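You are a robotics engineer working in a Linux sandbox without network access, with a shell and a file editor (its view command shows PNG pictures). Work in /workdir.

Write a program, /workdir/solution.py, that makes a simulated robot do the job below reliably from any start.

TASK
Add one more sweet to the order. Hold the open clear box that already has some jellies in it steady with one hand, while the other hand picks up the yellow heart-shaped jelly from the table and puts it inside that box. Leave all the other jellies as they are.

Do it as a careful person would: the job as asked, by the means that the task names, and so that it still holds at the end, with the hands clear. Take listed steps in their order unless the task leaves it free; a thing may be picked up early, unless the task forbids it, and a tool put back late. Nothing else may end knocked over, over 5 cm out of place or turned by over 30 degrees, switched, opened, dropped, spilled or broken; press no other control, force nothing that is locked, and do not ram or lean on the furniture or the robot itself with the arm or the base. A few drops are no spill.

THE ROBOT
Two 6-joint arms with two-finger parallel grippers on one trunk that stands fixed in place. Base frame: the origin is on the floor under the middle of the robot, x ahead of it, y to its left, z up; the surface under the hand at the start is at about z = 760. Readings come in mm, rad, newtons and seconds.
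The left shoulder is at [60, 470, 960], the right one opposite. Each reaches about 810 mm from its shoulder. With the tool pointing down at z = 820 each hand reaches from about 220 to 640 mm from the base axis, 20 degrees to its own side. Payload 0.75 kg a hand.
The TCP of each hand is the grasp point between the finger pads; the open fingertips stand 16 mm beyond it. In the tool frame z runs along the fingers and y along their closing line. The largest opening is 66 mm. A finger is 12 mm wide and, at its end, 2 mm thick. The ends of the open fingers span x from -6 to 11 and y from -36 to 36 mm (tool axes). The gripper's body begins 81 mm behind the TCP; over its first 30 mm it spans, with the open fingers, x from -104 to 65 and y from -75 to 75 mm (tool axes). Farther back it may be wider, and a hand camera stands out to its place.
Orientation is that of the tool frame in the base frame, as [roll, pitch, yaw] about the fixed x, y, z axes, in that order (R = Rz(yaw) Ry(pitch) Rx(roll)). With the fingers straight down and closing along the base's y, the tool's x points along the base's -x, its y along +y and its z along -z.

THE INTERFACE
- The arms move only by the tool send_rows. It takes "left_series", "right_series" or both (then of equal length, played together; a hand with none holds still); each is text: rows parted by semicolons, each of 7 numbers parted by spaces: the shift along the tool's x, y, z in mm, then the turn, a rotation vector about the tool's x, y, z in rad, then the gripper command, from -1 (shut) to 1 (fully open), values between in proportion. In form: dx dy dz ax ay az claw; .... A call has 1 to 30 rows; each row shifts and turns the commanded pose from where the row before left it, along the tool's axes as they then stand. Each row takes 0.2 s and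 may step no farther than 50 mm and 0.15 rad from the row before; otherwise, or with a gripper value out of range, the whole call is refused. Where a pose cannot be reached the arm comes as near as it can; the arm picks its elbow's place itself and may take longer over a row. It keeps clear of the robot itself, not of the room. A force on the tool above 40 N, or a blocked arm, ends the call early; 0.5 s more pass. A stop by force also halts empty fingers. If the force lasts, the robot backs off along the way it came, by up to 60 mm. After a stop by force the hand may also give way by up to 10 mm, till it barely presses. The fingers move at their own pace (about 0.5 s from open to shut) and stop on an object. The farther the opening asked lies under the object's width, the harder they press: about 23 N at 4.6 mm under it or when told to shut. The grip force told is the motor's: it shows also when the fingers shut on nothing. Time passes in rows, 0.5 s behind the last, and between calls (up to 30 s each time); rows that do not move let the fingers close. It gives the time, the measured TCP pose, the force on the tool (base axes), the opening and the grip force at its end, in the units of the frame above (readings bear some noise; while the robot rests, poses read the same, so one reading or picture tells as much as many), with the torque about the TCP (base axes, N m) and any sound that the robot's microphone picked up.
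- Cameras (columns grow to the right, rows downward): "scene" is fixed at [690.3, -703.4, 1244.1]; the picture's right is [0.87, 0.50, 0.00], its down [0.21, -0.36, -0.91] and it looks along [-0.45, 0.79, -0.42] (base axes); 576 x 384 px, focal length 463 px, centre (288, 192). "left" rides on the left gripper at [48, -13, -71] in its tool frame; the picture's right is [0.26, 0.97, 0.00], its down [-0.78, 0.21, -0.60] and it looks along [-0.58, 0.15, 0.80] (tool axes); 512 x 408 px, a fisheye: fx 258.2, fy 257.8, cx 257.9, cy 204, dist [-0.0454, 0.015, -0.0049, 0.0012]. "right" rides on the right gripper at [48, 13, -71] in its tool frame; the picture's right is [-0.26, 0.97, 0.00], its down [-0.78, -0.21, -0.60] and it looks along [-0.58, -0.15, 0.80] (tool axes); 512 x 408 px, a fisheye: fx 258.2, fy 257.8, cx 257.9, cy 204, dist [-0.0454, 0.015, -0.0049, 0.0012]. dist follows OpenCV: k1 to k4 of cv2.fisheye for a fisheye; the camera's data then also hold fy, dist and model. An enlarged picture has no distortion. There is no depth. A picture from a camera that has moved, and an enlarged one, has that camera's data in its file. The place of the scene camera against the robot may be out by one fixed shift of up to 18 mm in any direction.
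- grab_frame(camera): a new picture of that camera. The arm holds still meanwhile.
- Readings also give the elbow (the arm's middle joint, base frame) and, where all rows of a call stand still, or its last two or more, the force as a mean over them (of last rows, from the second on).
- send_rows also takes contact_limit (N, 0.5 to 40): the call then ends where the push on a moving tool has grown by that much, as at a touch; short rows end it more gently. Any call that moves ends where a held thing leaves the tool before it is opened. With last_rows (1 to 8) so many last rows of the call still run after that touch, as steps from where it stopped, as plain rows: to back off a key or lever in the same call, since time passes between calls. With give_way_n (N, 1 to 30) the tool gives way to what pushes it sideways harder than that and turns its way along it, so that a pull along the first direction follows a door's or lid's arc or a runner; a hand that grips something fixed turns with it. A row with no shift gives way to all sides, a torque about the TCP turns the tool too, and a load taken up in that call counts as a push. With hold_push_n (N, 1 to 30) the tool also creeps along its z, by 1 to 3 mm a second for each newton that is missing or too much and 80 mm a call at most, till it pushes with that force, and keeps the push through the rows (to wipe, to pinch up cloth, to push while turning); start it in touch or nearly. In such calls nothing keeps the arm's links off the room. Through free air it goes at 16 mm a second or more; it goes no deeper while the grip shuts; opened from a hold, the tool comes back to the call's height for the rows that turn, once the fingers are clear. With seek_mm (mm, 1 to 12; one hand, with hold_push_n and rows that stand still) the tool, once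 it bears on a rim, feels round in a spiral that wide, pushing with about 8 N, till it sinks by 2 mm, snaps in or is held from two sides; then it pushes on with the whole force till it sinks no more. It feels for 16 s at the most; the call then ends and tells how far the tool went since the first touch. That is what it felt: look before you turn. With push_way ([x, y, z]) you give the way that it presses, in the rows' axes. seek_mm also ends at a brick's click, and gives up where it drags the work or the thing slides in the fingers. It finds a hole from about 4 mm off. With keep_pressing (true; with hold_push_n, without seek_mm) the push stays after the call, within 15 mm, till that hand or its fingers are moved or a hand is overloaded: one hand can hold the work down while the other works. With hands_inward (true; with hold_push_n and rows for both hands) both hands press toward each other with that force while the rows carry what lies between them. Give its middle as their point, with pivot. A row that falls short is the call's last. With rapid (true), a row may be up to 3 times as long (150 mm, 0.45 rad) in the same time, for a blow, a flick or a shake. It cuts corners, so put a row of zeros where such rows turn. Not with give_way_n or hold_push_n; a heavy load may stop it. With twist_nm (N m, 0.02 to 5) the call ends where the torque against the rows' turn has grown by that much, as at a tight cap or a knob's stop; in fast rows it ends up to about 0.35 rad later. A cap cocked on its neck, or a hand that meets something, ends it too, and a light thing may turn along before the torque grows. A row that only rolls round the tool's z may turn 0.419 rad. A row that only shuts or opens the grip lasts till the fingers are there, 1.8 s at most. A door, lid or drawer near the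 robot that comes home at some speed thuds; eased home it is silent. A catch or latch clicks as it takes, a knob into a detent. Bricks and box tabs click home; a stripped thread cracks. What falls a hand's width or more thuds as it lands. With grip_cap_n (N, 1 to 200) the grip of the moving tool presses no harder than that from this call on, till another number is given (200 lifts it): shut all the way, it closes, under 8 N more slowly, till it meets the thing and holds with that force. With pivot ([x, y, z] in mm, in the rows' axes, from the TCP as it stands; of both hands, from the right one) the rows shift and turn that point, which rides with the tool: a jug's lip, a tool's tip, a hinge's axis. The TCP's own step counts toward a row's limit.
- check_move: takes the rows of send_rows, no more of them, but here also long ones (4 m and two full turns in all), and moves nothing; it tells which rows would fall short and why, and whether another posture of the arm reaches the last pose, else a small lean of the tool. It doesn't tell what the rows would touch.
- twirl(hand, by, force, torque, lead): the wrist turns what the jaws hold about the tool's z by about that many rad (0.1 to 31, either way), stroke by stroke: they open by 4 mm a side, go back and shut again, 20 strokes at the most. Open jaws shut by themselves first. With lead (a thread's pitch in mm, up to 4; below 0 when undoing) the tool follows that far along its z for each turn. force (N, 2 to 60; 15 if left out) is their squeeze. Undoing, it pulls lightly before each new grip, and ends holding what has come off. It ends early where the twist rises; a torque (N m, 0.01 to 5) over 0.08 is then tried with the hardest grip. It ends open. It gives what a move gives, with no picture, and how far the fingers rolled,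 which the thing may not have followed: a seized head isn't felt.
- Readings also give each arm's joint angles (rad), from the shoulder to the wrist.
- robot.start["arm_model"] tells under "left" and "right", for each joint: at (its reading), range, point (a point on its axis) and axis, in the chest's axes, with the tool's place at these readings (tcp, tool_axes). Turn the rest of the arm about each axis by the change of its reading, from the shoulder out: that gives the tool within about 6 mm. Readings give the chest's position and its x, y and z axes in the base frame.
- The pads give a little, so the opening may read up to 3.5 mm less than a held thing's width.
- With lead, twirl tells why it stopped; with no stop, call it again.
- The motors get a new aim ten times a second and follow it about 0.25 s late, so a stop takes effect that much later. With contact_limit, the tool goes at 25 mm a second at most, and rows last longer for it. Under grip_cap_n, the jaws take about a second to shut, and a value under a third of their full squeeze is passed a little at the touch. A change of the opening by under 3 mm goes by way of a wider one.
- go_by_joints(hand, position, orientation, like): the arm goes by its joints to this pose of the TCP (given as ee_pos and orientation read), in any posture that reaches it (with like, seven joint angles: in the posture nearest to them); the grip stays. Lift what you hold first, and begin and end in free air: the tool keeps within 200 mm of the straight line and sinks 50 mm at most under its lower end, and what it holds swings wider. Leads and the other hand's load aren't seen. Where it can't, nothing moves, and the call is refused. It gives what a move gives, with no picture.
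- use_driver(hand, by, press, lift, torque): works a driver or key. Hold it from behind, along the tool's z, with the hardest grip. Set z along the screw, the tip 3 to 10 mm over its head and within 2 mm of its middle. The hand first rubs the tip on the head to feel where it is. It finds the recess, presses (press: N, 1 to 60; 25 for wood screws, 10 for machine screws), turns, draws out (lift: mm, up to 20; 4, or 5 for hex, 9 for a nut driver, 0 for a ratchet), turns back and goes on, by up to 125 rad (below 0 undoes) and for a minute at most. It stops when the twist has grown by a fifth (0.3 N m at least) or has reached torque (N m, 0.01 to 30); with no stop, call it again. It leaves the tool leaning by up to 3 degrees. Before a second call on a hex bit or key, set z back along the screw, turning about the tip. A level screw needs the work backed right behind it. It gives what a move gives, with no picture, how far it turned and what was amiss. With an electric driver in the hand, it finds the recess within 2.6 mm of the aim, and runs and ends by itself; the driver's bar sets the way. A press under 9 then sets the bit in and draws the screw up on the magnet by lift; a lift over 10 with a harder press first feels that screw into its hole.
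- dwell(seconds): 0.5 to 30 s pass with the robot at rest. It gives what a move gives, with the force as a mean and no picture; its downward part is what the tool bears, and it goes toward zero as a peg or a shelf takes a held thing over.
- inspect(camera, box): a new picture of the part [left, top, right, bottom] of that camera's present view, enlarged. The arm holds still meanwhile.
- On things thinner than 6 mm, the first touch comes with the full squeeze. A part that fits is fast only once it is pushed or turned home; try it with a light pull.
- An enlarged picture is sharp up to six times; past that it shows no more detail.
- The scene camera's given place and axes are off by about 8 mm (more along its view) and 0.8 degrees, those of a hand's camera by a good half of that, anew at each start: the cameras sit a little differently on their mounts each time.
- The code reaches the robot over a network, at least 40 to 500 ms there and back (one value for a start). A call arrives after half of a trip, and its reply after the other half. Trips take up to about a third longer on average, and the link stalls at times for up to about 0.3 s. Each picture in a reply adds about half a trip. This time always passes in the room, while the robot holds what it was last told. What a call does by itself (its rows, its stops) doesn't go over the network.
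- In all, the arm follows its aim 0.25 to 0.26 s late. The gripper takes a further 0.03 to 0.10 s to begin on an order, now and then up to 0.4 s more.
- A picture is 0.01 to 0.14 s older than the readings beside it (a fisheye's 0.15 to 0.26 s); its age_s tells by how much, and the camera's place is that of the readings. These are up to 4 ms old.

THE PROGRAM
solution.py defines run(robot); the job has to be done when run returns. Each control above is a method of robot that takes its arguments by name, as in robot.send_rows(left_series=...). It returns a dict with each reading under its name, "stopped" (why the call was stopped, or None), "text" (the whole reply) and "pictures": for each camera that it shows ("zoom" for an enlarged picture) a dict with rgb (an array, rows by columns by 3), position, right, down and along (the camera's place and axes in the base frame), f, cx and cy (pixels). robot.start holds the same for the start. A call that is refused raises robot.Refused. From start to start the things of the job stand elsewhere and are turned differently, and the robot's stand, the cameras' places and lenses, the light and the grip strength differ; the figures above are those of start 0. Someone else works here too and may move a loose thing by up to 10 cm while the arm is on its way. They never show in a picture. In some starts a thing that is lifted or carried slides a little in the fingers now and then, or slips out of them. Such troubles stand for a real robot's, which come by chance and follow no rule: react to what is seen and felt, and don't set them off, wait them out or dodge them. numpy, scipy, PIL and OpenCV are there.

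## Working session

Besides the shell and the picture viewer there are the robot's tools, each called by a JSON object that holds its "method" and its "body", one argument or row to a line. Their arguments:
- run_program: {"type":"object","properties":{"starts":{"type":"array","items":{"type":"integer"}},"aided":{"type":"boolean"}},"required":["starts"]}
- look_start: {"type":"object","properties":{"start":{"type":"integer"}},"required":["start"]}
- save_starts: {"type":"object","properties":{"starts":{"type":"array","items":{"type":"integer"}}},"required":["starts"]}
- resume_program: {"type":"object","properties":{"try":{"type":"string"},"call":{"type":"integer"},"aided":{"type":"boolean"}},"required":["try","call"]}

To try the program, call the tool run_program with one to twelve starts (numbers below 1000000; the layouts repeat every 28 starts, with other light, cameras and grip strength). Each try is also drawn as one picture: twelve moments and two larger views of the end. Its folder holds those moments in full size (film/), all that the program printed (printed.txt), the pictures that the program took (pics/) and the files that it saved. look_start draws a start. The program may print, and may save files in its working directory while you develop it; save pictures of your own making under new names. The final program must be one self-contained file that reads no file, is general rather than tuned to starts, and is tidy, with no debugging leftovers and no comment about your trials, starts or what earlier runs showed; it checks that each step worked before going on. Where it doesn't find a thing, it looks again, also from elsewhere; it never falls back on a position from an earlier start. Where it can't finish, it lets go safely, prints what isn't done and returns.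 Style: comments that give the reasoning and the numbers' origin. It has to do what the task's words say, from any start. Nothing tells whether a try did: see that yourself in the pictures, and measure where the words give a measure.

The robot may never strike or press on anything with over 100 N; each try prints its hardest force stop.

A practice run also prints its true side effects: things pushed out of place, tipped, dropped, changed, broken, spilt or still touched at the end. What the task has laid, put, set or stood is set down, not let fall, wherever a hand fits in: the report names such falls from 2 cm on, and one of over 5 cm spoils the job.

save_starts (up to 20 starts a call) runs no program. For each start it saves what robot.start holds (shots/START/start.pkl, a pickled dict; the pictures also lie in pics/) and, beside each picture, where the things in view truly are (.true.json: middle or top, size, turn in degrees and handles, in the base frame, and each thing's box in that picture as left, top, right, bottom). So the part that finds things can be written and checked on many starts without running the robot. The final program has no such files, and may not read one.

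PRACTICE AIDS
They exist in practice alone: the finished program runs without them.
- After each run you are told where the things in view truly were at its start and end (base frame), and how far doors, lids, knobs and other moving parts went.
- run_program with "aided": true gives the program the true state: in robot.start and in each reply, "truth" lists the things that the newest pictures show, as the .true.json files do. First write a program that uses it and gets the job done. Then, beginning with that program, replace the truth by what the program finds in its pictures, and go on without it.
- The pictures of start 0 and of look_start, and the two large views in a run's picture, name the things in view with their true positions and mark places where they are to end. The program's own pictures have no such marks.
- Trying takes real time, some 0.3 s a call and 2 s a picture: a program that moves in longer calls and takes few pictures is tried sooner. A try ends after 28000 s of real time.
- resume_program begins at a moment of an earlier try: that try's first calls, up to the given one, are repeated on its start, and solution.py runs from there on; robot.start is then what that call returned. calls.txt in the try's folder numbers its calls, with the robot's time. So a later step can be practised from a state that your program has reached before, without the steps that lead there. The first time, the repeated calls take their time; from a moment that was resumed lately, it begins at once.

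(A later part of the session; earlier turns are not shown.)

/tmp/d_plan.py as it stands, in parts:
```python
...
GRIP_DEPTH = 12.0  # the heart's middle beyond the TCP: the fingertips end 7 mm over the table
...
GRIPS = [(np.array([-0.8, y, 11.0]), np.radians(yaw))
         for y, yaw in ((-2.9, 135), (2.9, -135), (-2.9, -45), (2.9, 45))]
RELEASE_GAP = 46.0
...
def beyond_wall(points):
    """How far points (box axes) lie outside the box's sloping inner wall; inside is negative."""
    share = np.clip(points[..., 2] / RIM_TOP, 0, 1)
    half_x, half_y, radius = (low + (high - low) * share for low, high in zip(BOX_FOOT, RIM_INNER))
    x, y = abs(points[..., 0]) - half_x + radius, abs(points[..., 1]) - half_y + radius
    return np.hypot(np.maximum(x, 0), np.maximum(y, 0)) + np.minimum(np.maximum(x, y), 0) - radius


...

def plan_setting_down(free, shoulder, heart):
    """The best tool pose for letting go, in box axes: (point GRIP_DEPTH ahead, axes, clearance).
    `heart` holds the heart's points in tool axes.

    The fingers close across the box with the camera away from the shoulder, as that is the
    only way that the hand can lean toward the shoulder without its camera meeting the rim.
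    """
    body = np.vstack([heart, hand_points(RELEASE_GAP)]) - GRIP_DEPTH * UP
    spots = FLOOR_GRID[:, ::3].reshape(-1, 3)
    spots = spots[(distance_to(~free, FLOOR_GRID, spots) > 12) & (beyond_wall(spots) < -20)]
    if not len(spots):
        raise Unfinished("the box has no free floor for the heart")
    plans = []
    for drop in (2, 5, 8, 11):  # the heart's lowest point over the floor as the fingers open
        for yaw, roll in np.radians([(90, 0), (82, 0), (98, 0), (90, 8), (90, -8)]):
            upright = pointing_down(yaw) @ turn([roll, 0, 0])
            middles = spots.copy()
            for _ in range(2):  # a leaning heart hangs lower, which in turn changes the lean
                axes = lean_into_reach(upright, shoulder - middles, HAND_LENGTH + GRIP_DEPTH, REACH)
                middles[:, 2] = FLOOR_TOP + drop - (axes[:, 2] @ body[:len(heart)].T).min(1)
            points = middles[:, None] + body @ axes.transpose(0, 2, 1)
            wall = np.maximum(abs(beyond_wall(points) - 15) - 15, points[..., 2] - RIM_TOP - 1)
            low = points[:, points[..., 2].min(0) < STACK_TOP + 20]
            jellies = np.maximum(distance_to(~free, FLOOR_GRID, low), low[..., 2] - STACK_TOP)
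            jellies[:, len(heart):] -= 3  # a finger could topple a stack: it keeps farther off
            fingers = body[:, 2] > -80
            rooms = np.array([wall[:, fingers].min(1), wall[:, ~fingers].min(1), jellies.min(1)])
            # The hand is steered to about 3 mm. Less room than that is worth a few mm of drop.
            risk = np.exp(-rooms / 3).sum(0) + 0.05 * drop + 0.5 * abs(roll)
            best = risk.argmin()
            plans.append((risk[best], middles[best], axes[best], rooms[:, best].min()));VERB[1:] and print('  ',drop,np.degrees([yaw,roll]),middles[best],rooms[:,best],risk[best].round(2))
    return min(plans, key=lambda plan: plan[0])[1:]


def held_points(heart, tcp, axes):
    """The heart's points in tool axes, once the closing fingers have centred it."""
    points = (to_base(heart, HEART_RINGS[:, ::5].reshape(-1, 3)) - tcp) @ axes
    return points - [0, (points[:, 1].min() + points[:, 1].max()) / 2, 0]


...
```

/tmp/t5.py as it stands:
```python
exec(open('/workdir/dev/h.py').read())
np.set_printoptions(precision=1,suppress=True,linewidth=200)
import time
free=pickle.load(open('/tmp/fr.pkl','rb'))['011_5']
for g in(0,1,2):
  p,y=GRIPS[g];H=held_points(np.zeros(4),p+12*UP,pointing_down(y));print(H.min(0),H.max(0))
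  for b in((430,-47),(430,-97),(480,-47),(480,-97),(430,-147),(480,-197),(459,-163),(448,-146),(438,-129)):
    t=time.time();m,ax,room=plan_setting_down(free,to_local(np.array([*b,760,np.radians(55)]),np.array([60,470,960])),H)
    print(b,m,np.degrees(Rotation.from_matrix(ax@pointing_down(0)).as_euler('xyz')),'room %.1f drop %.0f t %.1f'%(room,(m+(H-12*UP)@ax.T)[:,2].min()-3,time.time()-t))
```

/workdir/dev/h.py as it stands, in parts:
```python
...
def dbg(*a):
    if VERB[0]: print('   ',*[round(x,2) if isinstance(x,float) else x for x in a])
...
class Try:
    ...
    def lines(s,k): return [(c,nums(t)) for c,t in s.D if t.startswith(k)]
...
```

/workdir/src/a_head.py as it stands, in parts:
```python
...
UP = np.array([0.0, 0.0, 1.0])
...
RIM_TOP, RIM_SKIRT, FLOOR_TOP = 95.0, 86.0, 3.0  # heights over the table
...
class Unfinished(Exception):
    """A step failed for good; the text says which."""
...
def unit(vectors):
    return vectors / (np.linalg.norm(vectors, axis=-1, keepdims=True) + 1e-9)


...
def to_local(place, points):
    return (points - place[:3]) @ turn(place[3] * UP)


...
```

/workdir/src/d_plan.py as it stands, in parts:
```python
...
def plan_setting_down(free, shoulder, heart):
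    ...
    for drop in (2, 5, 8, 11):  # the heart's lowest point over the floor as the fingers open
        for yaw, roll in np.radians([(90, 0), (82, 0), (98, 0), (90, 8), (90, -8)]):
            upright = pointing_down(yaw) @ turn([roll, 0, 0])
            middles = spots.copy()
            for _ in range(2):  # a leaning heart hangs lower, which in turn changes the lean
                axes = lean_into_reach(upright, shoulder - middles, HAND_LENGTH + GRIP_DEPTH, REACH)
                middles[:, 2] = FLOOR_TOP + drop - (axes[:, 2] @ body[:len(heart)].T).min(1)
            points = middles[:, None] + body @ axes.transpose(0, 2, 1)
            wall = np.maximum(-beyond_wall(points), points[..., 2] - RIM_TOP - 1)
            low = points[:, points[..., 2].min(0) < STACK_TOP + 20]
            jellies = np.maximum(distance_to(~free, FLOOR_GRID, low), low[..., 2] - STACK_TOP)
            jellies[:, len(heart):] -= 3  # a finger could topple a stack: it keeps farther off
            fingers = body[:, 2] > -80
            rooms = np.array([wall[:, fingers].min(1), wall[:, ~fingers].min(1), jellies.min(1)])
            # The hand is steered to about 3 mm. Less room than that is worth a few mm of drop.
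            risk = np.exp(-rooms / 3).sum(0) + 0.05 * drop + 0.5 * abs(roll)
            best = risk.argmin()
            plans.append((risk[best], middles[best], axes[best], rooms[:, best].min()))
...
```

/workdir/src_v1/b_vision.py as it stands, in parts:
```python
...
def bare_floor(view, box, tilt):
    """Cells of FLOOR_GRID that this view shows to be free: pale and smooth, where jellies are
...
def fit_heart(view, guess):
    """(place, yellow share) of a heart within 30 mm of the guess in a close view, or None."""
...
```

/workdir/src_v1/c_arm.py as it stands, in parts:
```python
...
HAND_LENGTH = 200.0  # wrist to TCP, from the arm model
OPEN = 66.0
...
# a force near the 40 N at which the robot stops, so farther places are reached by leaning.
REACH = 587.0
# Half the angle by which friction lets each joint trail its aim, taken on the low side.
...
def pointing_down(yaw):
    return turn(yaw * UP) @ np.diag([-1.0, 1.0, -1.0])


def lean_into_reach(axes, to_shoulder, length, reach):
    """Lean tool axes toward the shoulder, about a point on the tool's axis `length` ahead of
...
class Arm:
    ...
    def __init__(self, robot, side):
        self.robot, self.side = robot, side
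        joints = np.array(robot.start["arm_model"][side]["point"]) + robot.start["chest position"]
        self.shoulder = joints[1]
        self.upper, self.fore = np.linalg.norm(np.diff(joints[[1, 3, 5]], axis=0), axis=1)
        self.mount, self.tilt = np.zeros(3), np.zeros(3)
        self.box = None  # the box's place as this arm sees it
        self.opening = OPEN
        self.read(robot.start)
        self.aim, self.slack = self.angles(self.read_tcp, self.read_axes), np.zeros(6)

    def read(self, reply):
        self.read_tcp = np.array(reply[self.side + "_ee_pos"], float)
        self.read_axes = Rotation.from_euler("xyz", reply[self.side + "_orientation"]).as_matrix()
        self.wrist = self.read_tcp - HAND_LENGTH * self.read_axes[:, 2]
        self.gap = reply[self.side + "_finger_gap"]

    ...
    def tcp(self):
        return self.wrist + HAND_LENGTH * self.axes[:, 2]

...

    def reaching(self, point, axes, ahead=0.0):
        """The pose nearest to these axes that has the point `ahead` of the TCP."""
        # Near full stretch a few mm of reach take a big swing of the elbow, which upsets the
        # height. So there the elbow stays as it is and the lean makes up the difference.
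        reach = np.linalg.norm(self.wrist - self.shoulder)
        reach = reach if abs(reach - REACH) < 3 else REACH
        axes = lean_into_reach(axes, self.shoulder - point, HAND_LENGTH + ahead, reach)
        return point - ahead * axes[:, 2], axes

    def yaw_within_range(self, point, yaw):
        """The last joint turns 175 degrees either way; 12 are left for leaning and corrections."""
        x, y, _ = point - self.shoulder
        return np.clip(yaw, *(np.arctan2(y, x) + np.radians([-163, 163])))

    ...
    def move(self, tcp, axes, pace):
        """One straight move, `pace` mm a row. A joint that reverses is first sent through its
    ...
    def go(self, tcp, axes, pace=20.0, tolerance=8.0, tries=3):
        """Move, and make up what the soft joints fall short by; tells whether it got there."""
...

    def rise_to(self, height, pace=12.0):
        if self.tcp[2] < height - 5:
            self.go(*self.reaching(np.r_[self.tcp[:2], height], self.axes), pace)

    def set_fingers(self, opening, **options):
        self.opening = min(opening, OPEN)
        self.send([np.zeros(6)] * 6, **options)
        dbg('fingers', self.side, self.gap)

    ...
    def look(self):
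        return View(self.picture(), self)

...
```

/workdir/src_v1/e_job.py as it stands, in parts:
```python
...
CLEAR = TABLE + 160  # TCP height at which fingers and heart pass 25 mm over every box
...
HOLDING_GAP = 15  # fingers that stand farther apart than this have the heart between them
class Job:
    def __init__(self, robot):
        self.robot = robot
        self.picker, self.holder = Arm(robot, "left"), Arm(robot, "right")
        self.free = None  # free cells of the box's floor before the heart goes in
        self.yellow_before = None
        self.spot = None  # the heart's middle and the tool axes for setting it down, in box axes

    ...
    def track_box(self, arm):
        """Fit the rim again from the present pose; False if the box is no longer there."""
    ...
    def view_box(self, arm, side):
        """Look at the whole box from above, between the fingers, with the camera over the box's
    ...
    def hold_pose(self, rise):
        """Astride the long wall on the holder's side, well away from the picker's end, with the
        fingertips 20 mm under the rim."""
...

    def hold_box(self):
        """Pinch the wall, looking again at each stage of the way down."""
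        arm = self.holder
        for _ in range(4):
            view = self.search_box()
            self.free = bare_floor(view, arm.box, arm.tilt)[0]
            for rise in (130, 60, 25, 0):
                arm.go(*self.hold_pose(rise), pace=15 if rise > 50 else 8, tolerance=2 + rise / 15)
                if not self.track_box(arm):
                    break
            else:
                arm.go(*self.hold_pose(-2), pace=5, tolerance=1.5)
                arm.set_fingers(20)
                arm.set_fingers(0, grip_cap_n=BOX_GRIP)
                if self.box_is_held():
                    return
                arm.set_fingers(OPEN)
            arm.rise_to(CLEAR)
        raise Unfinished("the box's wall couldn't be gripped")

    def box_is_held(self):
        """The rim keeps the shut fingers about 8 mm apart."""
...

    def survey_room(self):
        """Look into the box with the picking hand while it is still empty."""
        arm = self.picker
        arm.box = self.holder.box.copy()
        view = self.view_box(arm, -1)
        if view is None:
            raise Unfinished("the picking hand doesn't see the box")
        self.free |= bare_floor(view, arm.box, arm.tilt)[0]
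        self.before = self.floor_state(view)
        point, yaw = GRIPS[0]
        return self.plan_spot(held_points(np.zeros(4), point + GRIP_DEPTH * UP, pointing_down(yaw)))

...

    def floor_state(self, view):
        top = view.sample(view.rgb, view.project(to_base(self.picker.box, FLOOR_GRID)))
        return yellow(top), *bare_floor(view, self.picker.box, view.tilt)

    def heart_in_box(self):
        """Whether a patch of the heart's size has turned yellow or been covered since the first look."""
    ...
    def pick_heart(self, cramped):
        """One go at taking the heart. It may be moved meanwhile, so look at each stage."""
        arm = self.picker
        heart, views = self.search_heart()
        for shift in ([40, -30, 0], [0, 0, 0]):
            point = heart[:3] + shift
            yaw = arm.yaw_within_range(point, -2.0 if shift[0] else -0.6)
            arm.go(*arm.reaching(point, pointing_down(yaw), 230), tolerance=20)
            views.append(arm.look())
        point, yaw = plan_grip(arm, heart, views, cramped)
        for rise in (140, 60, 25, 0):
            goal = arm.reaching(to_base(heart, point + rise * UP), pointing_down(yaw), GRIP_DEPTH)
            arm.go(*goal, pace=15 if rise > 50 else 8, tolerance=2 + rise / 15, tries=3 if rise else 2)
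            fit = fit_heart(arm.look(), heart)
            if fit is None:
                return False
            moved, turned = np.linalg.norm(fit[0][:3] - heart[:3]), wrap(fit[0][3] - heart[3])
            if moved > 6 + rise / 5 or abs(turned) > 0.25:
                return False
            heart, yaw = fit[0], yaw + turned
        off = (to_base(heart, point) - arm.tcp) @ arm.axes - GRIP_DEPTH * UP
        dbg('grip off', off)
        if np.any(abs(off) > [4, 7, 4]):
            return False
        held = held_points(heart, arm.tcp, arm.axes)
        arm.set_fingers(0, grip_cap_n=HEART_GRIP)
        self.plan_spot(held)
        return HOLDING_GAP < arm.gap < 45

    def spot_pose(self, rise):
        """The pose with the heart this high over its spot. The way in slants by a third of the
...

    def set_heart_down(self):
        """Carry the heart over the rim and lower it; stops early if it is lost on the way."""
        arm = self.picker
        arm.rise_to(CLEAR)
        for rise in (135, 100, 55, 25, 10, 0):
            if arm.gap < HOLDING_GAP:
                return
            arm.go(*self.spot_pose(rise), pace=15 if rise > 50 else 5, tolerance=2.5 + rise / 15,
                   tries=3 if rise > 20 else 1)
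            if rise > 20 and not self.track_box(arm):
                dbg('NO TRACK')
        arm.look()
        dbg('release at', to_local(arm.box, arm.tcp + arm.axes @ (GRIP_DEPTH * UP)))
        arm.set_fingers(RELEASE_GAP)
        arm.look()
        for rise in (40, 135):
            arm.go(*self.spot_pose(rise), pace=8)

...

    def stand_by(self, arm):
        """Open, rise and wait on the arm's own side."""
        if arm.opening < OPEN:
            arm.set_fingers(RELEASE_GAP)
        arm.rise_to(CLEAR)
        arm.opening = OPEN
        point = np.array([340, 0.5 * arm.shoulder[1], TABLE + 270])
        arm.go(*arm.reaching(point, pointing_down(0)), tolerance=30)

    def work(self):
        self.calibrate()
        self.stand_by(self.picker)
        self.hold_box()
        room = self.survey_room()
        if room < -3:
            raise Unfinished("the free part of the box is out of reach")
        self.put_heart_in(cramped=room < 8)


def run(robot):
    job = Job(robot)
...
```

```bash
cd /workdir && python - <<'E'
def sub(p,*pairs):
    s=open(p).read()
    for a,b in zip(pairs[::2],pairs[1::2]):
        assert s.count(a)==1,(p,a,s.count(a));s=s.replace(a,b)
    open(p,'w').write(s)
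open('dev/sub.py','w').write('''def sub(p,*pairs):
    s=open(p).read()
    for a,b in zip(pairs[::2],pairs[1::2]):
        assert s.count(a)==1,(p,a,s.count(a));s=s.replace(a,b)
    open(p,'w').write(s)
def between(p,a,b,new):
    s=open(p).read();i=s.index(a);j=s.index(b,i) if b else len(s);open(p,'w').write(s[:i]+new+s[j:])
''')
exec(open('dev/sub.py').read())
sub('src/d_plan.py','''            wall = np.maximum(-beyond_wall(points), points[..., 2] - RIM_TOP - 1)
''','''            # The wall counts as 30 mm thick, so that it can't pass between the hand's points.
            wall = np.maximum(abs(beyond_wall(points) - 15) - 15, points[..., 2] - RIM_TOP - 1)
''','0.05 * drop','0.12 * drop','FLOOR_GRID[:, ::3]','FLOOR_GRID[:, ::2]',
'[(90, 0), (82, 0), (98, 0), (90, 8), (90, -8)]','[(yaw, roll) for yaw in (86, 90, 94) for roll in (-8, 0, 8)]')
between('src/c_arm.py','    def reaching','    def yaw_within','''    def reaching(self, point, axes, ahead=0.0):
        """The pose nearest to these axes that has the point `ahead` of the TCP."""
        # Near full stretch a few mm of reach take a big swing of the elbow, which upsets the
        # height. So there the lean makes up the difference, and the elbow only turns slightly
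        # along with the shoulder: that way the two joints' friction cancels in the force read.
        climb = (point - self.tcp - ahead * self.axes[:, 2])[2]
        reach = np.linalg.norm(self.wrist - self.shoulder) + 0.02 * climb
        reach = reach if -6 < reach - self.reach < 3 else self.reach
        axes = lean_into_reach(axes, self.shoulder - point, HAND_LENGTH + ahead, reach)
        return point - ahead * axes[:, 2], axes

''')
sub('src/c_arm.py','''        self.opening = OPEN
        self.read''','''        self.opening, self.reach = OPEN, REACH
        self.read''')
between('src/c_arm.py','    def go(','    def set_fingers','''    def go(self, tcp, axes, pace=20.0, tolerance=8.0):
        """Move, and make up what the soft joints fall short by; False if the robot stopped it."""
        for _ in range(3):
            if not self.move(tcp, axes, pace):
                return False
            dbg(' go', self.side, tcp, self.tcp - tcp, 'reach %.1f' % np.linalg.norm(self.wrist - self.shoulder), self.gap)
            if np.linalg.norm(self.tcp - tcp) < tolerance:
                break
        return True

    def rise_to(self, height, pace=12.0):
        """Go straight up; nothing may move sideways until this has worked."""
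        for _ in range(6):
            if self.tcp[2] > height - 10:
                return
            self.go(*self.reaching(np.r_[self.tcp[:2], height], self.axes), pace)
        raise Unfinished(f"the {self.side} hand can't rise")

''')
between('src/e_job.py','    def survey_room','    def floor_state','''    def slide_box(self, tcp):
        """Slide the held box over the table, slowly enough for the stacked jellies."""
        arm = self.holder
        if not arm.go(np.r_[tcp[:2], self.grip[0][2]], self.grip[1], pace=2.5, tolerance=4):
            raise Unfinished("the box doesn't slide")
        if not self.box_is_held():
            raise Unfinished("the box has left the holding hand")

    def survey_room(self):
        """Look into the box with the picking hand; gives the clearance that it will have there.
        A box too far off for that hand is first drawn nearer, by as little as will do."""
        arm = self.picker
        arm.box = self.holder.box.copy()
        point, yaw = GRIPS[0]
        heart = held_points(np.zeros(4), point + GRIP_DEPTH * UP, pointing_down(yaw))
        for _ in range(3):
            view = self.view_box(arm, -1)
            if view is None:
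                raise Unfinished("the picking hand doesn't see the box")
            self.free |= bare_floor(view, arm.box, arm.tilt)[0]
            self.before = self.floor_state(view)
            room = self.plan_spot(heart)
            if room > -3:
                return room
            way = unit((arm.shoulder - arm.box[:3]) * [1, 1, 0])
            shifts = (way * length for length in range(20, 170, 10))
            shift = next((shift for shift in shifts if self.plan_spot(heart, shift) > 1), None)
            if shift is None:
                break
            self.slide_box(self.holder.tcp + shift)
            arm.box[:3] += shift
        raise Unfinished("the free part of the box is out of reach")

    def plan_spot(self, heart, shift=0.0):
        """Choose the spot for the heart (its points in tool axes); gives the clearance."""
        arm = self.picker
        *self.spot, room = plan_setting_down(self.free, to_local(arm.box, arm.shoulder - shift), arm.reach - 1, heart)
        dbg('plan', self.spot[0], np.degrees(Rotation.from_matrix(self.spot[1] @ pointing_down(0)).as_euler('xyz')), room, heart.min(0), heart.max(0))
        return room

''')
sub('src/d_plan.py','plan_setting_down(free, shoulder, heart)','plan_setting_down(free, shoulder, reach, heart)','GRIP_DEPTH, REACH)','GRIP_DEPTH, reach)')
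sub('src/c_arm.py','REACH = 587.0','REACH = 588.0')
sub('src/e_job.py','''        self.yellow_before = None
''','''        self.before = None  # how that floor looked from the picker
        self.grip = None  # the holder's pose when it took hold of the box
''','''                if self.box_is_held():
                    return
''','''                if self.box_is_held():
                    self.grip = arm.tcp, arm.axes
                    return
''','''                arm.go(*self.hold_pose(rise), pace=15 if rise > 50 else 8, tolerance=2 + rise / 15)
                if not self.track_box(arm):
                    break
''','''                if not (arm.approach(*self.hold_pose(rise), rise) and self.track_box(arm)):
                    break
''','''            arm.go(*goal, pace=15 if rise > 50 else 8, tolerance=2 + rise / 15, tries=3 if rise else 2)
            fit = fit_heart(arm.look(), heart)
''','''            fit = fit_heart(arm.look(), heart) if arm.approach(*goal, rise) else None
''','''        self.plan_spot(held)
        return HOLDING_GAP < arm.gap < 45
''','''        self.held = held
        return self.heart_is_held()

    def heart_is_held(self):
        return HOLDING_GAP < self.picker.gap < 45
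''')
sub('src/c_arm.py','''    def rise_to''','''    def approach(self, tcp, axes, rise):
        """One stage of a way down, `rise` over its end: the lower, the slower and more exact."""
        return self.go(tcp, axes, pace=6 + rise / 12, tolerance=2.5 + rise / 15)

    def rise_to''')
between('src/e_job.py','    def set_heart_down','    def stand_by','''    def lower_heart(self):
        """Carry the heart over the rim and down to its spot; tells whether it is there."""
        arm = self.picker
        for rise in (135, 100, 65, 30, 0):
            if not (arm.approach(*self.spot_pose(rise), rise) and self.heart_is_held()):
                return False
            # Deep in the box the camera loses the rim; until then the box has to be in sight.
            if rise > 50 and not self.track_box(arm) and rise > 80:
                return False
        return np.linalg.norm(self.spot_pose(0)[0] - arm.tcp) < 6

    def set_heart_down(self):
        """Put the held heart on the box's floor; False if it is lost on the way."""
        arm = self.picker
        for _ in range(4):
            arm.rise_to(CLEAR)
            arm.set_fingers(0)
            if not self.heart_is_held():
                return False
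            if not self.box_is_held():
                raise Unfinished("the box has left the holding hand")
            self.plan_spot(self.held)
            if self.lower_heart():
                arm.look()  # DEV
                dbg('release at', to_local(arm.box, arm.tcp + arm.axes @ (GRIP_DEPTH * UP)))
                arm.set_fingers(RELEASE_GAP)
                arm.look()  # DEV
                arm.rise_to(arm.tcp[2] + 40, pace=6)
                return True
            arm.reach -= 2  # a bent elbow makes less of its friction
        raise Unfinished("the heart couldn't be lowered into the box")

    def put_heart_in(self, cramped):
        arm = self.picker
        for _ in range(6):
            picked = self.pick_heart(cramped)
            if picked:
                self.set_heart_down()
            else:
                arm.set_fingers(OPEN)
            arm.rise_to(CLEAR)
            arm.opening = OPEN
            if picked and self.heart_in_box():
                return
        raise Unfinished("the heart couldn't be brought into the box")

''')
sub('src/e_job.py','''        if room < -3:
            raise Unfinished("the free part of the box is out of reach")
        self.put_heart_in(cramped=room < 8)
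''','''        self.put_heart_in(cramped=room < 8)
        if np.linalg.norm(self.holder.tcp - self.grip[0]) > 15:
            self.slide_box(self.grip[0])
''')
E
sh dev/build.sh; sed -i 's/np.array(\[60,470,960\])),H)/np.array([60,470,960])),587,H)/' /tmp/t5.py; python /tmp/t5.py | head -20
cat > dev/rep.py <<'E'
exec(open('/workdir/dev/h.py').read())
np.set_printoptions(precision=0,suppress=True,linewidth=200)
for d in sorted(glob.glob(f'/workdir/runs/{sys.argv[1]}_start*'),key=lambda d:int(d.split('start')[1])):
    T=Try(os.path.basename(d));s=int(T.name[9:]);o=['%d(%d)'%(s,s%28),'n%d'%len(T.L)]
    R=[(i,l[2]) for i,l in enumerate(T.L) if 'left_ee_pos' in l[2]]
    H=np.array([r['right_ee_pos'] for i,r in R if r['right_finger_gap']<14])
    if len(H):o+=['holder %.1f'%np.linalg.norm(H-H[0],axis=1).max()]
    F=max(np.linalg.norm(r[h+'_contact_force']) for i,r in R for h in('left','right'))
    o+=['F%.0f'%F,'stops',[(c,t[20:70]) for c,t in T.D if t.startswith('STOP')],'grips',len(T.lines('grip off')),'rel',*[n for c,n in T.lines('release')],'room',[float(n[6]) for c,n in T.lines('plan')][-1:],'new',[int(n[0]) for c,n in T.lines('new area')]]
    print(*o,open(d+'/printed.txt').read()[-300:].strip())
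E
```

```text
[-23.4 -19.1   3.1] [15.1 19.1 22. ]
(430, -47) [28.  74.  17.6] [-8.  0. 86.] room 4.4 drop 2 t 0.7
(430, -97) [24.  72.  17.3] [-5.7  6.2 85.2] room 4.3 drop 2 t 0.7
(480, -47) [24.  76.  17.5] [-7.6  1.8 85.8] room 5.1 drop 2 t 0.8
(480, -97) [16.  66.  20.7] [-2.2 15.6 88.6] room 1.9 drop 2 t 0.7
(430, -147) [12.  64.  28.8] [ 2.3 20.3 89. ] room 0.2 drop 8 t 0.7
(480, -197) [-20.   58.   39.1] [ 31.9  38.1 104.3] room -10.7 drop 11 t 0.7
(459, -163) [12.  60.  34.7] [ 5.8 28.9 89.4] room -3.6 drop 11 t 0.7
(448, -146) [ 8.  62.  32.9] [ 3.3 23.4 89. ] room -0.5 drop 11 t 0.6
(438, -129) [12.  66.  24.4] [ 0.1 16.9 88.8] room 1.9 drop 5 t 0.7
[-23.1 -19.2   3.1] [15.1 19.2 22. ]
(430, -47) [28.  74.  17.6] [-8.  0. 86.] room 4.4 drop 2 t 0.6
(430, -97) [20.  70.  18.7] [-5.3  7.1 85.2] room 4.5 drop 2 t 0.6
(480, -47) [24.  76.  17.7] [-7.6  1.8 85.8] room 5.1 drop 2 t 0.7
(480, -97) [12.  68.  21.1] [-2.1 15.5 88.6] room 2.1 drop 2 t 0.7
(430, -147) [ 8.  66.  28.2] [ 2.4 20.2 89. ] room -0.3 drop 8 t 0.6
(480, -197) [28. 86. 34.] [ 9.7 30.9 94.5] room -13.2 drop 11 t 0.8
(459, -163) [12.  62.  33.5] [ 5.6 28.3 89.4] room -4.9 drop 11 t 0.6
(448, -146) [ 8. 64. 32.] [ 3.1 22.9 89. ] room -0.9 drop 11 t 0.6
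(438, -129) [ 8.  66.  24.4] [ 0.4 17.3 88.8] room 2.2 drop 5 t 0.7
```

{"method": "run_program", "body": {
  "starts": [5,11,15,21,28,29,30,31]
}}

```text
start 5: the program ran to its end; ended at 140 s after 62 calls; force stops 0; side effects: none; picture: runs/013_start5/film.png
truly, at the start (base frame, mm): order box middle [480.0, -97.0, 808.0], turned 55.0 degrees; heart jelly middle [462.0, 227.0, 769.0]; flower jelly middle [417.0, -116.0, 793.0]; swirl jelly middle [417.0, -116.0, 774.0]; star jelly middle [463.0, -146.0, 773.0]; shell jelly middle [501.0, -116.0, 794.0]; flower jelly middle [456.0, -86.0, 772.0]; daisy jelly middle [485.0, -46.0, 792.0]; rose jelly middle [503.0, -117.0, 773.0]; ring jelly middle [507.0, -180.0, 774.0]; heart jelly middle [485.0, -46.0, 772.0]; dahlia jelly middle [533.0, -74.0, 773.0]; daisy jelly middle [547.0, -148.0, 772.0]; dessert fork middle [475.0, -305.0, 764.0], turned 76.0 degrees; barcode sticker middle [590.0, -145.0, 806.0], turned 62.0 degrees; flower jelly middle [578.0, -105.0, 772.0]
truly, at the end (base frame, mm): order box middle [479.0, -97.0, 808.0], turned 55.0 degrees; heart jelly middle [433.0, -47.0, 772.0]; flower jelly middle [416.0, -116.0, 793.0]; swirl jelly middle [417.0, -117.0, 774.0]; star jelly middle [463.0, -146.0, 773.0]; shell jelly middle [501.0, -116.0, 794.0]; dessert fork middle [475.0, -305.0, 764.0], turned 76.0 degrees; ring jelly middle [507.0, -180.0, 774.0]; flower jelly middle [456.0, -86.0, 772.0]; rose jelly middle [503.0, -117.0, 773.0]; daisy jelly middle [484.0, -46.0, 792.0]; daisy jelly middle [547.0, -148.0, 772.0]; barcode sticker middle [590.0, -144.0, 806.0], turned 62.0 degrees; heart jelly middle [484.0, -46.0, 772.0]; dahlia jelly middle [533.0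, -74.0, 773.0]; crumpled tissue middle [558.0, -372.0, 772.0]

start 11: the program ran to its end; ended at 149 s after 59 calls; force stops 0; side effects: none; picture: runs/013_start11/film.png
truly, at the start (base frame, mm): order box middle [430.0, -147.0, 808.0], turned 55.0 degrees; heart jelly middle [341.0, 157.0, 769.0]; flower jelly middle [367.0, -166.0, 793.0]; swirl jelly middle [367.0, -166.0, 774.0]; daisy jelly middle [435.0, -96.0, 792.0]; shell jelly middle [451.0, -166.0, 794.0]; flower jelly middle [406.0, -136.0, 772.0]; star jelly middle [413.0, -196.0, 773.0]; heart jelly middle [435.0, -96.0, 772.0]; rose jelly middle [453.0, -167.0, 773.0]; ring jelly middle [457.0, -230.0, 774.0]; flower jelly middle [527.0, 29.0, 794.0]; dahlia jelly middle [483.0, -124.0, 773.0]; barcode sticker middle [540.0, -195.0, 806.0], turned 62.0 degrees; daisy jelly middle [497.0, -198.0, 772.0]; order box lid middle [619.0, 24.0, 870.0], turned 118.0 degrees
truly, at the end (base frame, mm): order box middle [429.0, -148.0, 808.0], turned 55.0 degrees; heart jelly middle [389.0, -95.0, 772.0]; flower jelly middle [366.0, -167.0, 793.0]; shell jelly middle [450.0, -166.0, 794.0]; star jelly middle [412.0, -197.0, 773.0]; swirl jelly middle [366.0, -167.0, 774.0]; ring jelly middle [456.0, -230.0, 774.0]; flower jelly middle [405.0, -136.0, 772.0]; rose jelly middle [452.0, -167.0, 773.0]; daisy jelly middle [433.0, -96.0, 792.0]; dessert fork middle [425.0, -355.0, 764.0], turned 76.0 degrees; barcode sticker middle [539.0, -195.0, 806.0], turned 62.0 degrees; daisy jelly middle [497.0, -198.0, 772.0]; heart jelly middle [433.0, -96.0, 772.0]; dahlia jelly middle [482.0, -124.0, 773.0]; flower jelly middle [527.0, -155.0, 772.0]

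start 15: the program ran to its end; ended at 144 s after 61 calls; force stops 0; side effects: none; picture: runs/013_start15/film.png
truly, at the start (base frame, mm): order box middle [430.0, -147.0, 808.0], turned 55.0 degrees; heart jelly middle [378.0, 133.0, 769.0]; flower jelly middle [367.0, -166.0, 793.0]; shell jelly middle [451.0, -166.0, 794.0]; star jelly middle [413.0, -196.0, 773.0]; swirl jelly middle [367.0, -166.0, 774.0]; ring jelly middle [457.0, -230.0, 774.0]; rose jelly middle [453.0, -167.0, 773.0]; flower jelly middle [406.0, -136.0, 772.0]; dessert fork middle [425.0, -355.0, 764.0], turned 76.0 degrees; barcode sticker middle [540.0, -195.0, 806.0], turned 62.0 degrees; daisy jelly middle [435.0, -96.0, 792.0]; daisy jelly middle [497.0, -198.0, 772.0]; heart jelly middle [435.0, -96.0, 772.0]; dahlia jelly middle [483.0, -124.0, 773.0]; flower jelly middle [528.0, -155.0, 772.0]
truly, at the end (base frame, mm): order box middle [431.0, -145.0, 808.0], turned 54.0 degrees; heart jelly middle [381.0, -104.0, 772.0]; flower jelly middle [368.0, -163.0, 793.0]; swirl jelly middle [368.0, -163.0, 774.0]; star jelly middle [414.0, -193.0, 773.0]; shell jelly middle [452.0, -164.0, 794.0]; ring jelly middle [457.0, -228.0, 774.0]; flower jelly middle [408.0, -133.0, 772.0]; rose jelly middle [454.0, -165.0, 773.0]; daisy jelly middle [436.0, -94.0, 792.0]; barcode sticker middle [540.0, -193.0, 806.0], turned 61.0 degrees; dessert fork middle [425.0, -355.0, 764.0], turned 76.0 degrees; daisy jelly middle [498.0, -197.0, 772.0]; heart jelly middle [437.0, -94.0, 772.0]; dahlia jelly middle [485.0, -122.0, 773.0]; flower jelly middle [529.0, -153.0, 772.0]

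start 21: the program ran to its end; ended at 178 s after 71 calls; force stops 0; side effects: none; picture: runs/013_start21/film.png
truly, at the start (base frame, mm): order box middle [480.0, -197.0, 808.0], turned 55.0 degrees; heart jelly middle [480.0, 140.0, 769.0]; flower jelly middle [417.0, -216.0, 793.0]; swirl jelly middle [417.0, -216.0, 774.0]; shell jelly middle [501.0, -216.0, 794.0]; star jelly middle [463.0, -246.0, 773.0]; flower jelly middle [456.0, -186.0, 772.0]; daisy jelly middle [485.0, -146.0, 792.0]; rose jelly middle [503.0, -217.0, 773.0]; heart jelly middle [485.0, -146.0, 772.0]; ring jelly middle [507.0, -280.0, 774.0]; dahlia jelly middle [533.0, -174.0, 773.0]; daisy jelly middle [547.0, -248.0, 772.0]; barcode sticker middle [590.0, -245.0, 806.0], turned 62.0 degrees; dessert fork middle [475.0, -405.0, 764.0], turned 76.0 degrees; flower jelly middle [578.0, -205.0, 772.0]
truly, at the end (base frame, mm): order box middle [475.0, -199.0, 808.0], turned 57.0 degrees; heart jelly middle [423.0, -146.0, 772.0]; flower jelly middle [414.0, -228.0, 793.0]; swirl jelly middle [414.0, -229.0, 774.0]; daisy jelly middle [469.0, -149.0, 792.0]; flower jelly middle [448.0, -194.0, 772.0]; shell jelly middle [497.0, -217.0, 794.0]; star jelly middle [464.0, -252.0, 773.0]; heart jelly middle [469.0, -149.0, 772.0]; rose jelly middle [499.0, -217.0, 773.0]; ring jelly middle [512.0, -280.0, 774.0]; dahlia jelly middle [522.0, -169.0, 773.0]; daisy jelly middle [546.0, -240.0, 772.0]; barcode sticker middle [587.0, -242.0, 806.0], turned 64.0 degrees; flower jelly middle [568.0, -190.0, 772.0]; dessert fork middle [475.0, -405.0, 764.0], turned 76.0 degrees

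start 28: the program ran to its end; ended at 149 s after 63 calls; force stops 0; side effects: none; picture: runs/013_start28/film.png
truly, at the start (base frame, mm): order box middle [430.0, -147.0, 808.0], turned 55.0 degrees; heart jelly middle [428.0, 112.0, 769.0]; flower jelly middle [527.0, 29.0, 794.0]; daisy jelly middle [435.0, -96.0, 792.0]; order box lid middle [619.0, 24.0, 870.0], turned 118.0 degrees; ring jelly middle [527.0, 28.0, 774.0]; heart jelly middle [435.0, -96.0, 772.0]; shell jelly middle [545.0, -25.0, 794.0]; box lid middle [621.0, 19.0, 858.0], turned 116.0 degrees; dahlia jelly middle [576.0, 49.0, 795.0]; flower jelly middle [367.0, -166.0, 793.0]; flower jelly middle [406.0, -136.0, 772.0]; ring jelly middle [545.0, -25.0, 774.0]; star jelly middle [577.0, 53.0, 773.0]; shell jelly middle [451.0, -166.0, 794.0]; dahlia jelly middle [483.0, -124.0, 773.0]
truly, at the end (base frame, mm): order box middle [432.0, -145.0, 808.0], turned 55.0 degrees; heart jelly middle [390.0, -107.0, 772.0]; flower jelly middle [369.0, -164.0, 793.0]; swirl jelly middle [369.0, -164.0, 774.0]; star jelly middle [416.0, -193.0, 773.0]; shell jelly middle [453.0, -163.0, 794.0]; flower jelly middle [409.0, -134.0, 772.0]; ring jelly middle [460.0, -226.0, 774.0]; rose jelly middle [455.0, -164.0, 773.0]; daisy jelly middle [436.0, -93.0, 792.0]; barcode sticker middle [543.0, -191.0, 806.0], turned 62.0 degrees; dessert fork middle [425.0, -355.0, 764.0], turned 76.0 degrees; daisy jelly middle [500.0, -194.0, 772.0]; heart jelly middle [436.0, -93.0, 772.0]; dahlia jelly middle [485.0, -120.0, 773.0]; flower jelly middle [530.0, -150.0, 772.0]

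start 29: the program ran to its end; ended at 154 s after 62 calls; force stops 0; side effects: none; picture: runs/013_start29/film.png
truly, at the start (base frame, mm): order box middle [480.0, -97.0, 808.0], turned 55.0 degrees; heart jelly middle [382.0, 149.0, 769.0]; flower jelly middle [417.0, -116.0, 793.0]; swirl jelly middle [417.0, -116.0, 774.0]; star jelly middle [463.0, -146.0, 773.0]; shell jelly middle [501.0, -116.0, 794.0]; ring jelly middle [507.0, -180.0, 774.0]; flower jelly middle [456.0, -86.0, 772.0]; rose jelly middle [503.0, -117.0, 773.0]; dessert fork middle [475.0, -305.0, 764.0], turned 76.0 degrees; daisy jelly middle [485.0, -46.0, 792.0]; daisy jelly middle [547.0, -148.0, 772.0]; barcode sticker middle [590.0, -145.0, 806.0], turned 62.0 degrees; heart jelly middle [485.0, -46.0, 772.0]; dahlia jelly middle [533.0, -74.0, 773.0]; flower jelly middle [577.0, 79.0, 794.0]
truly, at the end (base frame, mm): order box middle [480.0, -97.0, 808.0], turned 55.0 degrees; heart jelly middle [438.0, -45.0, 772.0]; flower jelly middle [417.0, -116.0, 793.0]; swirl jelly middle [417.0, -117.0, 774.0]; star jelly middle [463.0, -146.0, 773.0]; dessert fork middle [475.0, -305.0, 764.0], turned 76.0 degrees; shell jelly middle [501.0, -116.0, 794.0]; ring jelly middle [507.0, -180.0, 774.0]; flower jelly middle [456.0, -86.0, 772.0]; rose jelly middle [503.0, -117.0, 773.0]; daisy jelly middle [484.0, -46.0, 792.0]; daisy jelly middle [548.0, -148.0, 772.0]; barcode sticker middle [590.0, -144.0, 806.0], turned 62.0 degrees; heart jelly middle [484.0, -46.0, 772.0]; dahlia jelly middle [533.0, -73.0, 773.0]; crumpled tissue middle [558.0, -372.0, 772.0]

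start 30: the program ran to its end; ended at 167 s after 64 calls; force stops 0; side effects: none; picture: runs/013_start30/film.png
truly, at the start (base frame, mm): order box middle [480.0, -97.0, 808.0], turned 55.0 degrees; heart jelly middle [471.0, 228.0, 769.0]; flower jelly middle [417.0, -116.0, 793.0]; swirl jelly middle [417.0, -116.0, 774.0]; flower jelly middle [456.0, -86.0, 772.0]; daisy jelly middle [485.0, -46.0, 792.0]; star jelly middle [463.0, -146.0, 773.0]; shell jelly middle [501.0, -116.0, 794.0]; heart jelly middle [485.0, -46.0, 772.0]; rose jelly middle [503.0, -117.0, 773.0]; ring jelly middle [507.0, -180.0, 774.0]; flower jelly middle [577.0, 79.0, 794.0]; dahlia jelly middle [533.0, -74.0, 773.0]; ring jelly middle [577.0, 78.0, 774.0]; daisy jelly middle [547.0, -148.0, 772.0]; shell jelly middle [595.0, 25.0, 794.0]
truly, at the end (base frame, mm): order box middle [479.0, -99.0, 808.0], turned 55.0 degrees; heart jelly middle [443.0, -42.0, 772.0]; flower jelly middle [416.0, -117.0, 793.0]; swirl jelly middle [416.0, -118.0, 774.0]; star jelly middle [462.0, -149.0, 773.0]; dessert fork middle [475.0, -305.0, 764.0], turned 76.0 degrees; shell jelly middle [500.0, -117.0, 794.0]; ring jelly middle [505.0, -183.0, 774.0]; flower jelly middle [456.0, -87.0, 772.0]; rose jelly middle [502.0, -118.0, 773.0]; daisy jelly middle [484.0, -47.0, 792.0]; daisy jelly middle [546.0, -150.0, 772.0]; barcode sticker middle [589.0, -146.0, 806.0], turned 62.0 degrees; heart jelly middle [484.0, -47.0, 772.0]; dahlia jelly middle [532.0, -75.0, 773.0]; crumpled tissue middle [558.0, -372.0, 772.0]

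start 31: the program ran to its end; ended at 142 s after 63 calls; force stops 0; side effects: none; picture: runs/013_start31/film.png
truly, at the start (base frame, mm): order box middle [430.0, -47.0, 808.0], turned 55.0 degrees; heart jelly middle [343.0, 167.0, 769.0]; flower jelly middle [367.0, -66.0, 793.0]; flower jelly middle [527.0, 129.0, 794.0]; order box lid middle [619.0, 124.0, 870.0], turned 118.0 degrees; ring jelly middle [527.0, 128.0, 774.0]; swirl jelly middle [367.0, -66.0, 774.0]; box lid middle [621.0, 119.0, 858.0], turned 116.0 degrees; daisy jelly middle [435.0, 4.0, 792.0]; dahlia jelly middle [576.0, 149.0, 795.0]; shell jelly middle [545.0, 75.0, 794.0]; shell jelly middle [451.0, -66.0, 794.0]; star jelly middle [413.0, -96.0, 773.0]; flower jelly middle [406.0, -36.0, 772.0]; heart jelly middle [435.0, 4.0, 772.0]; star jelly middle [577.0, 153.0, 773.0]
truly, at the end (base frame, mm): order box middle [430.0, -47.0, 808.0], turned 55.0 degrees; heart jelly middle [390.0, 32.0, 772.0]; dessert fork middle [425.0, -255.0, 764.0], turned 76.0 degrees; flower jelly middle [366.0, -66.0, 793.0]; star jelly middle [413.0, -97.0, 773.0]; ring jelly middle [456.0, -131.0, 774.0]; swirl jelly middle [367.0, -66.0, 774.0]; shell jelly middle [451.0, -66.0, 794.0]; crumpled tissue middle [508.0, -322.0, 772.0]; flower jelly middle [527.0, 129.0, 794.0]; rose jelly middle [453.0, -67.0, 773.0]; barcode sticker middle [540.0, -95.0, 806.0], turned 62.0 degrees; flower jelly middle [406.0, -36.0, 772.0]; daisy jelly middle [497.0, -98.0, 772.0]; ring jelly middle [527.0, 128.0, 774.0]; order box lid middle [619.0, 124.0, 870.0], turned 118.0 degrees
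```

```bash
cd /workdir && python dev/rep.py 013; grep -v "box \[\|free" runs/013_start21/dbg.txt | cut -c1-130 | sed -n '8,70p'; grep free runs/013_start21/dbg.txt
```

```text
5(5) n63 holder 0.6 F35 stops [] grips 1 rel [16. 66. 22.] room [3.25] new [1748] 
11(11) n60 holder 0.5 F34 stops [] grips 1 rel [12. 63. 26.] room [1.84] new [1556] 
15(15) n62 holder 2.9 F34 stops [] grips 1 rel [ 8. 66. 25.] room [0.97] new [1516] 
21(21) n72 holder 73.4 F38 stops [] grips 1 rel [16. 59. 24.] room [2.78] new [1724] 
28(0) n64 holder 1.9 F36 stops [] grips 1 rel [ 8. 65. 26.] room [1.46] new [1416] 
29(1) n63 holder 1.0 F32 stops [] grips 1 rel [12. 65. 21.] room [2.78] new [1632] 
30(2) n65 holder 8.6 F34 stops [] grips 1 rel [17. 67. 22.] room [3.13] new [1552] 
31(3) n64 holder 1.1 F35 stops [] grips 1 rel [28. 74. 19.] room [5.09] new [6028] 
[11]  go right [ 470.8 -313.8  854.5] [0.5 0.7 2.6] reach 450.9 66.1
[12]  go right [ 470.8 -313.8  854.5] [ 0.3  0.1 -0.5] reach 448.8 66.1
[14]  go right [ 470.9 -313.5  852.2] [-0.7 -0.8 -0.8] reach 448.4 66.1
[15] fingers right 20.2
[16] fingers right 8.3
[19]  go left [ 425.7 -106.4 1016. ] [ 1.8  1.5 -3.9] reach 588.0 66.1
[20] plan [-20.   60.   38.6] [27.6 38.5 98.8] -11.34 [-23.4 -19.1   3.1] [15.1 19.1 22. ]
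[20] plan [-20.   60.   37.3] [23.1 32.3 95.2] -7.01 [-23.4 -19.1   3.1] [15.1 19.1 22. ]
[20] plan [16.  56.  35.3] [ 4.  32.  84.8] -4.81 [-23.4 -19.1   3.1] [15.1 19.1 22. ]
[20] plan [12.  60.  34.4] [ 5.2 28.1 89.3] -2.88 [-23.4 -19.1   3.1] [15.1 19.1 22. ]
[20] plan [12.  62.  33.4] [ 3.6 24.9 89. ] -1.89 [-23.4 -19.1   3.1] [15.1 19.1 22. ]
[20] plan [12.  64.  29.2] [ 2.2 21.8 88.9] -0.94 [-23.4 -19.1   3.1] [15.1 19.1 22. ]
[20] plan [12.  64.  25.3] [ 1.  19.2 88.8] 1.43 [-23.4 -19.1   3.1] [15.1 19.1 22. ]
[21]  go right [ 434.7 -253.6  850.8] [ 3.1 -4.2  0. ] reach 443.6 8.5
[22]  go right [ 434.7 -253.6  850.8] [0.3 0.4 0. ] reach 443.4 8.3
[23]  go left [ 384.7  -70.3 1037.7] [ 0.7 -2.2 -5.7] reach 589.2 66.1
[24] plan [16.  58.  25.4] [-0.8 20.4 84.4] 3.93 [-23.4 -19.1   3.1] [15.1 19.1 22. ]
[25]  go left [ 400.  150. 1020.] [-2.3 -0.9  2.7] reach 533.2 66.1
[27] heart [459.6 140.9 760.3] 95.79 1.0 0.98 1.0 [97.8 37.8 41.1 34.4]
[29]  go left [488.8 119.8 989.9] [0.1 1.5 1.5] reach 586.4 66.1
[31]  go left [459.6 140.9 990.3] [ 0.4 -1.2 -4.2] reach 568.2 66.1
[32] grip 0 -129.21 9.82
[32] grip 1 -39.21 8.0
[32] grip 2 50.79 18.9
[33]  go left [462.6 140.4 923.3] [ 1.  -0.1  8. ] reach 545.6 66.1
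[34] heart [458.6 139.6 764. ] 95.77 1.0 0.91 1.0 [91.1 44.4 41.1 37.8]
[35]  go left [461.5 139.1 847. ] [ 0.2 -1.6  0.8] reach 528.4 66.1
[36] heart [457.5 133.2 761.8] 93.6 1.0 0.97 1.0 [96.7 43.3 45.6 34.4]
[37]  go left [460.4 132.6 809.8] [-1.1  1.8 -1.8] reach 525.5 66.1
[38] heart [457.1 129.8 759.8] 93.64 1.0 0.98 0.97 [97.8 51.1 43.3 30. ]
[39]  go left [460.  129.2 782.8] [ 2.7 -2.6  3.5] reach 526.8 66.1
[40]  go left [460.  129.2 782.8] [-2.2  1.4 -2.2] reach 525.8 66.1
[41]  go left [460.  129.2 782.8] [-1.1  0.8 -2.4] reach 525.7 66.1
[42] heart [457.3 127.3 759.2] 93.21 1.0 0.89 0.97 [88.9 44.4 54.4 37.8]
[42] grip off [-1.7  3.2 -1.9]
[43] fingers left 31.5
[44]  go left [460.  130.1 920. ] [ -1.3   1.4 -10.3] reach 547.0 31.3
[45]  go left [460.  130.1 920. ] [-0.2  0.4  0.4] reach 549.8 31.3
[46] fingers left 31.3
[46] plan [16.  58.  24.3] [-0.8 20.3 84.4] 2.78 [-25.  -19.1   1.1] [13.4 19.1 20.2]
[47]  go left [373.3 -84.1 930.8] [0.7 1.1 6.6] reach 587.8 31.3
[49]  go left [375.6 -86.3 897.9] [ 1.6 -1.4 -0.5] reach 588.1 31.3
[51]  go left [377.8 -88.9 862.1] [ 0.4 -1.7  3.4] reach 585.6 31.3
[53]  go left [379.6 -91.9 826.9] [-0.5  0.9 -0.9] reach 582.0 31.3
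[54]  go left [382.2 -94.3 797.1] [-0.7  0.8 -0.1] reach 583.6 31.3
[55] release at [16.2 59.1 24.2]
[56] fingers left 46.4
[58]  go left [381.7 -94.2 837.1] [  0.1   3.3 -10.3] reach 584.9 46.4
[59]  go left [381.7 -94.2 837.1] [ 0.3 -0.7  1.1] reach 583.8 46.4
[60]  go left [382.  -94.9 920. ] [-1.6 -0.  -2.3] reach 585.1 46.4
[61]  go left [ 382.1  -70.2 1039.3] [-1.6 -0.2  2. ] reach 587.1 66.1
[62] new area 1724
[64]  go right [ 470.1 -313.9  850.8] [-2.7  7.6 -0.6] reach 449.8 8.5
[65]  go right [ 470.1 -313.9  850.8] [-0.3  1.1 -0.5] reach 449.9 8.5
[68]  go left [ 340.  235. 1030.] [ 0.5 -0.5  7.4] reach 455.4 66.1
[69] fingers right 46.4
[70]  go right [ 470.3 -317.5  920. ] [-0.5 -1.3 -6. ] reach 468.1 46.4
[71]  go right [ 340. -235. 1030.] [ 2.3 -3.6  1.4] reach 452.1 66.1
[2] free [ 471.7 -215.   763.5] 0.32 0.92
[4] free [ 480.8 -212.4  767.1] 0.33 1.0
[20] free [ 457.6 -207.3  760. ] 0.31 0.96
[24] free [ 424.5 -145.8  761.3] 0.35 0.98
[62] free [ 426.7 -136.4  761.3] 0.29 0.96
```

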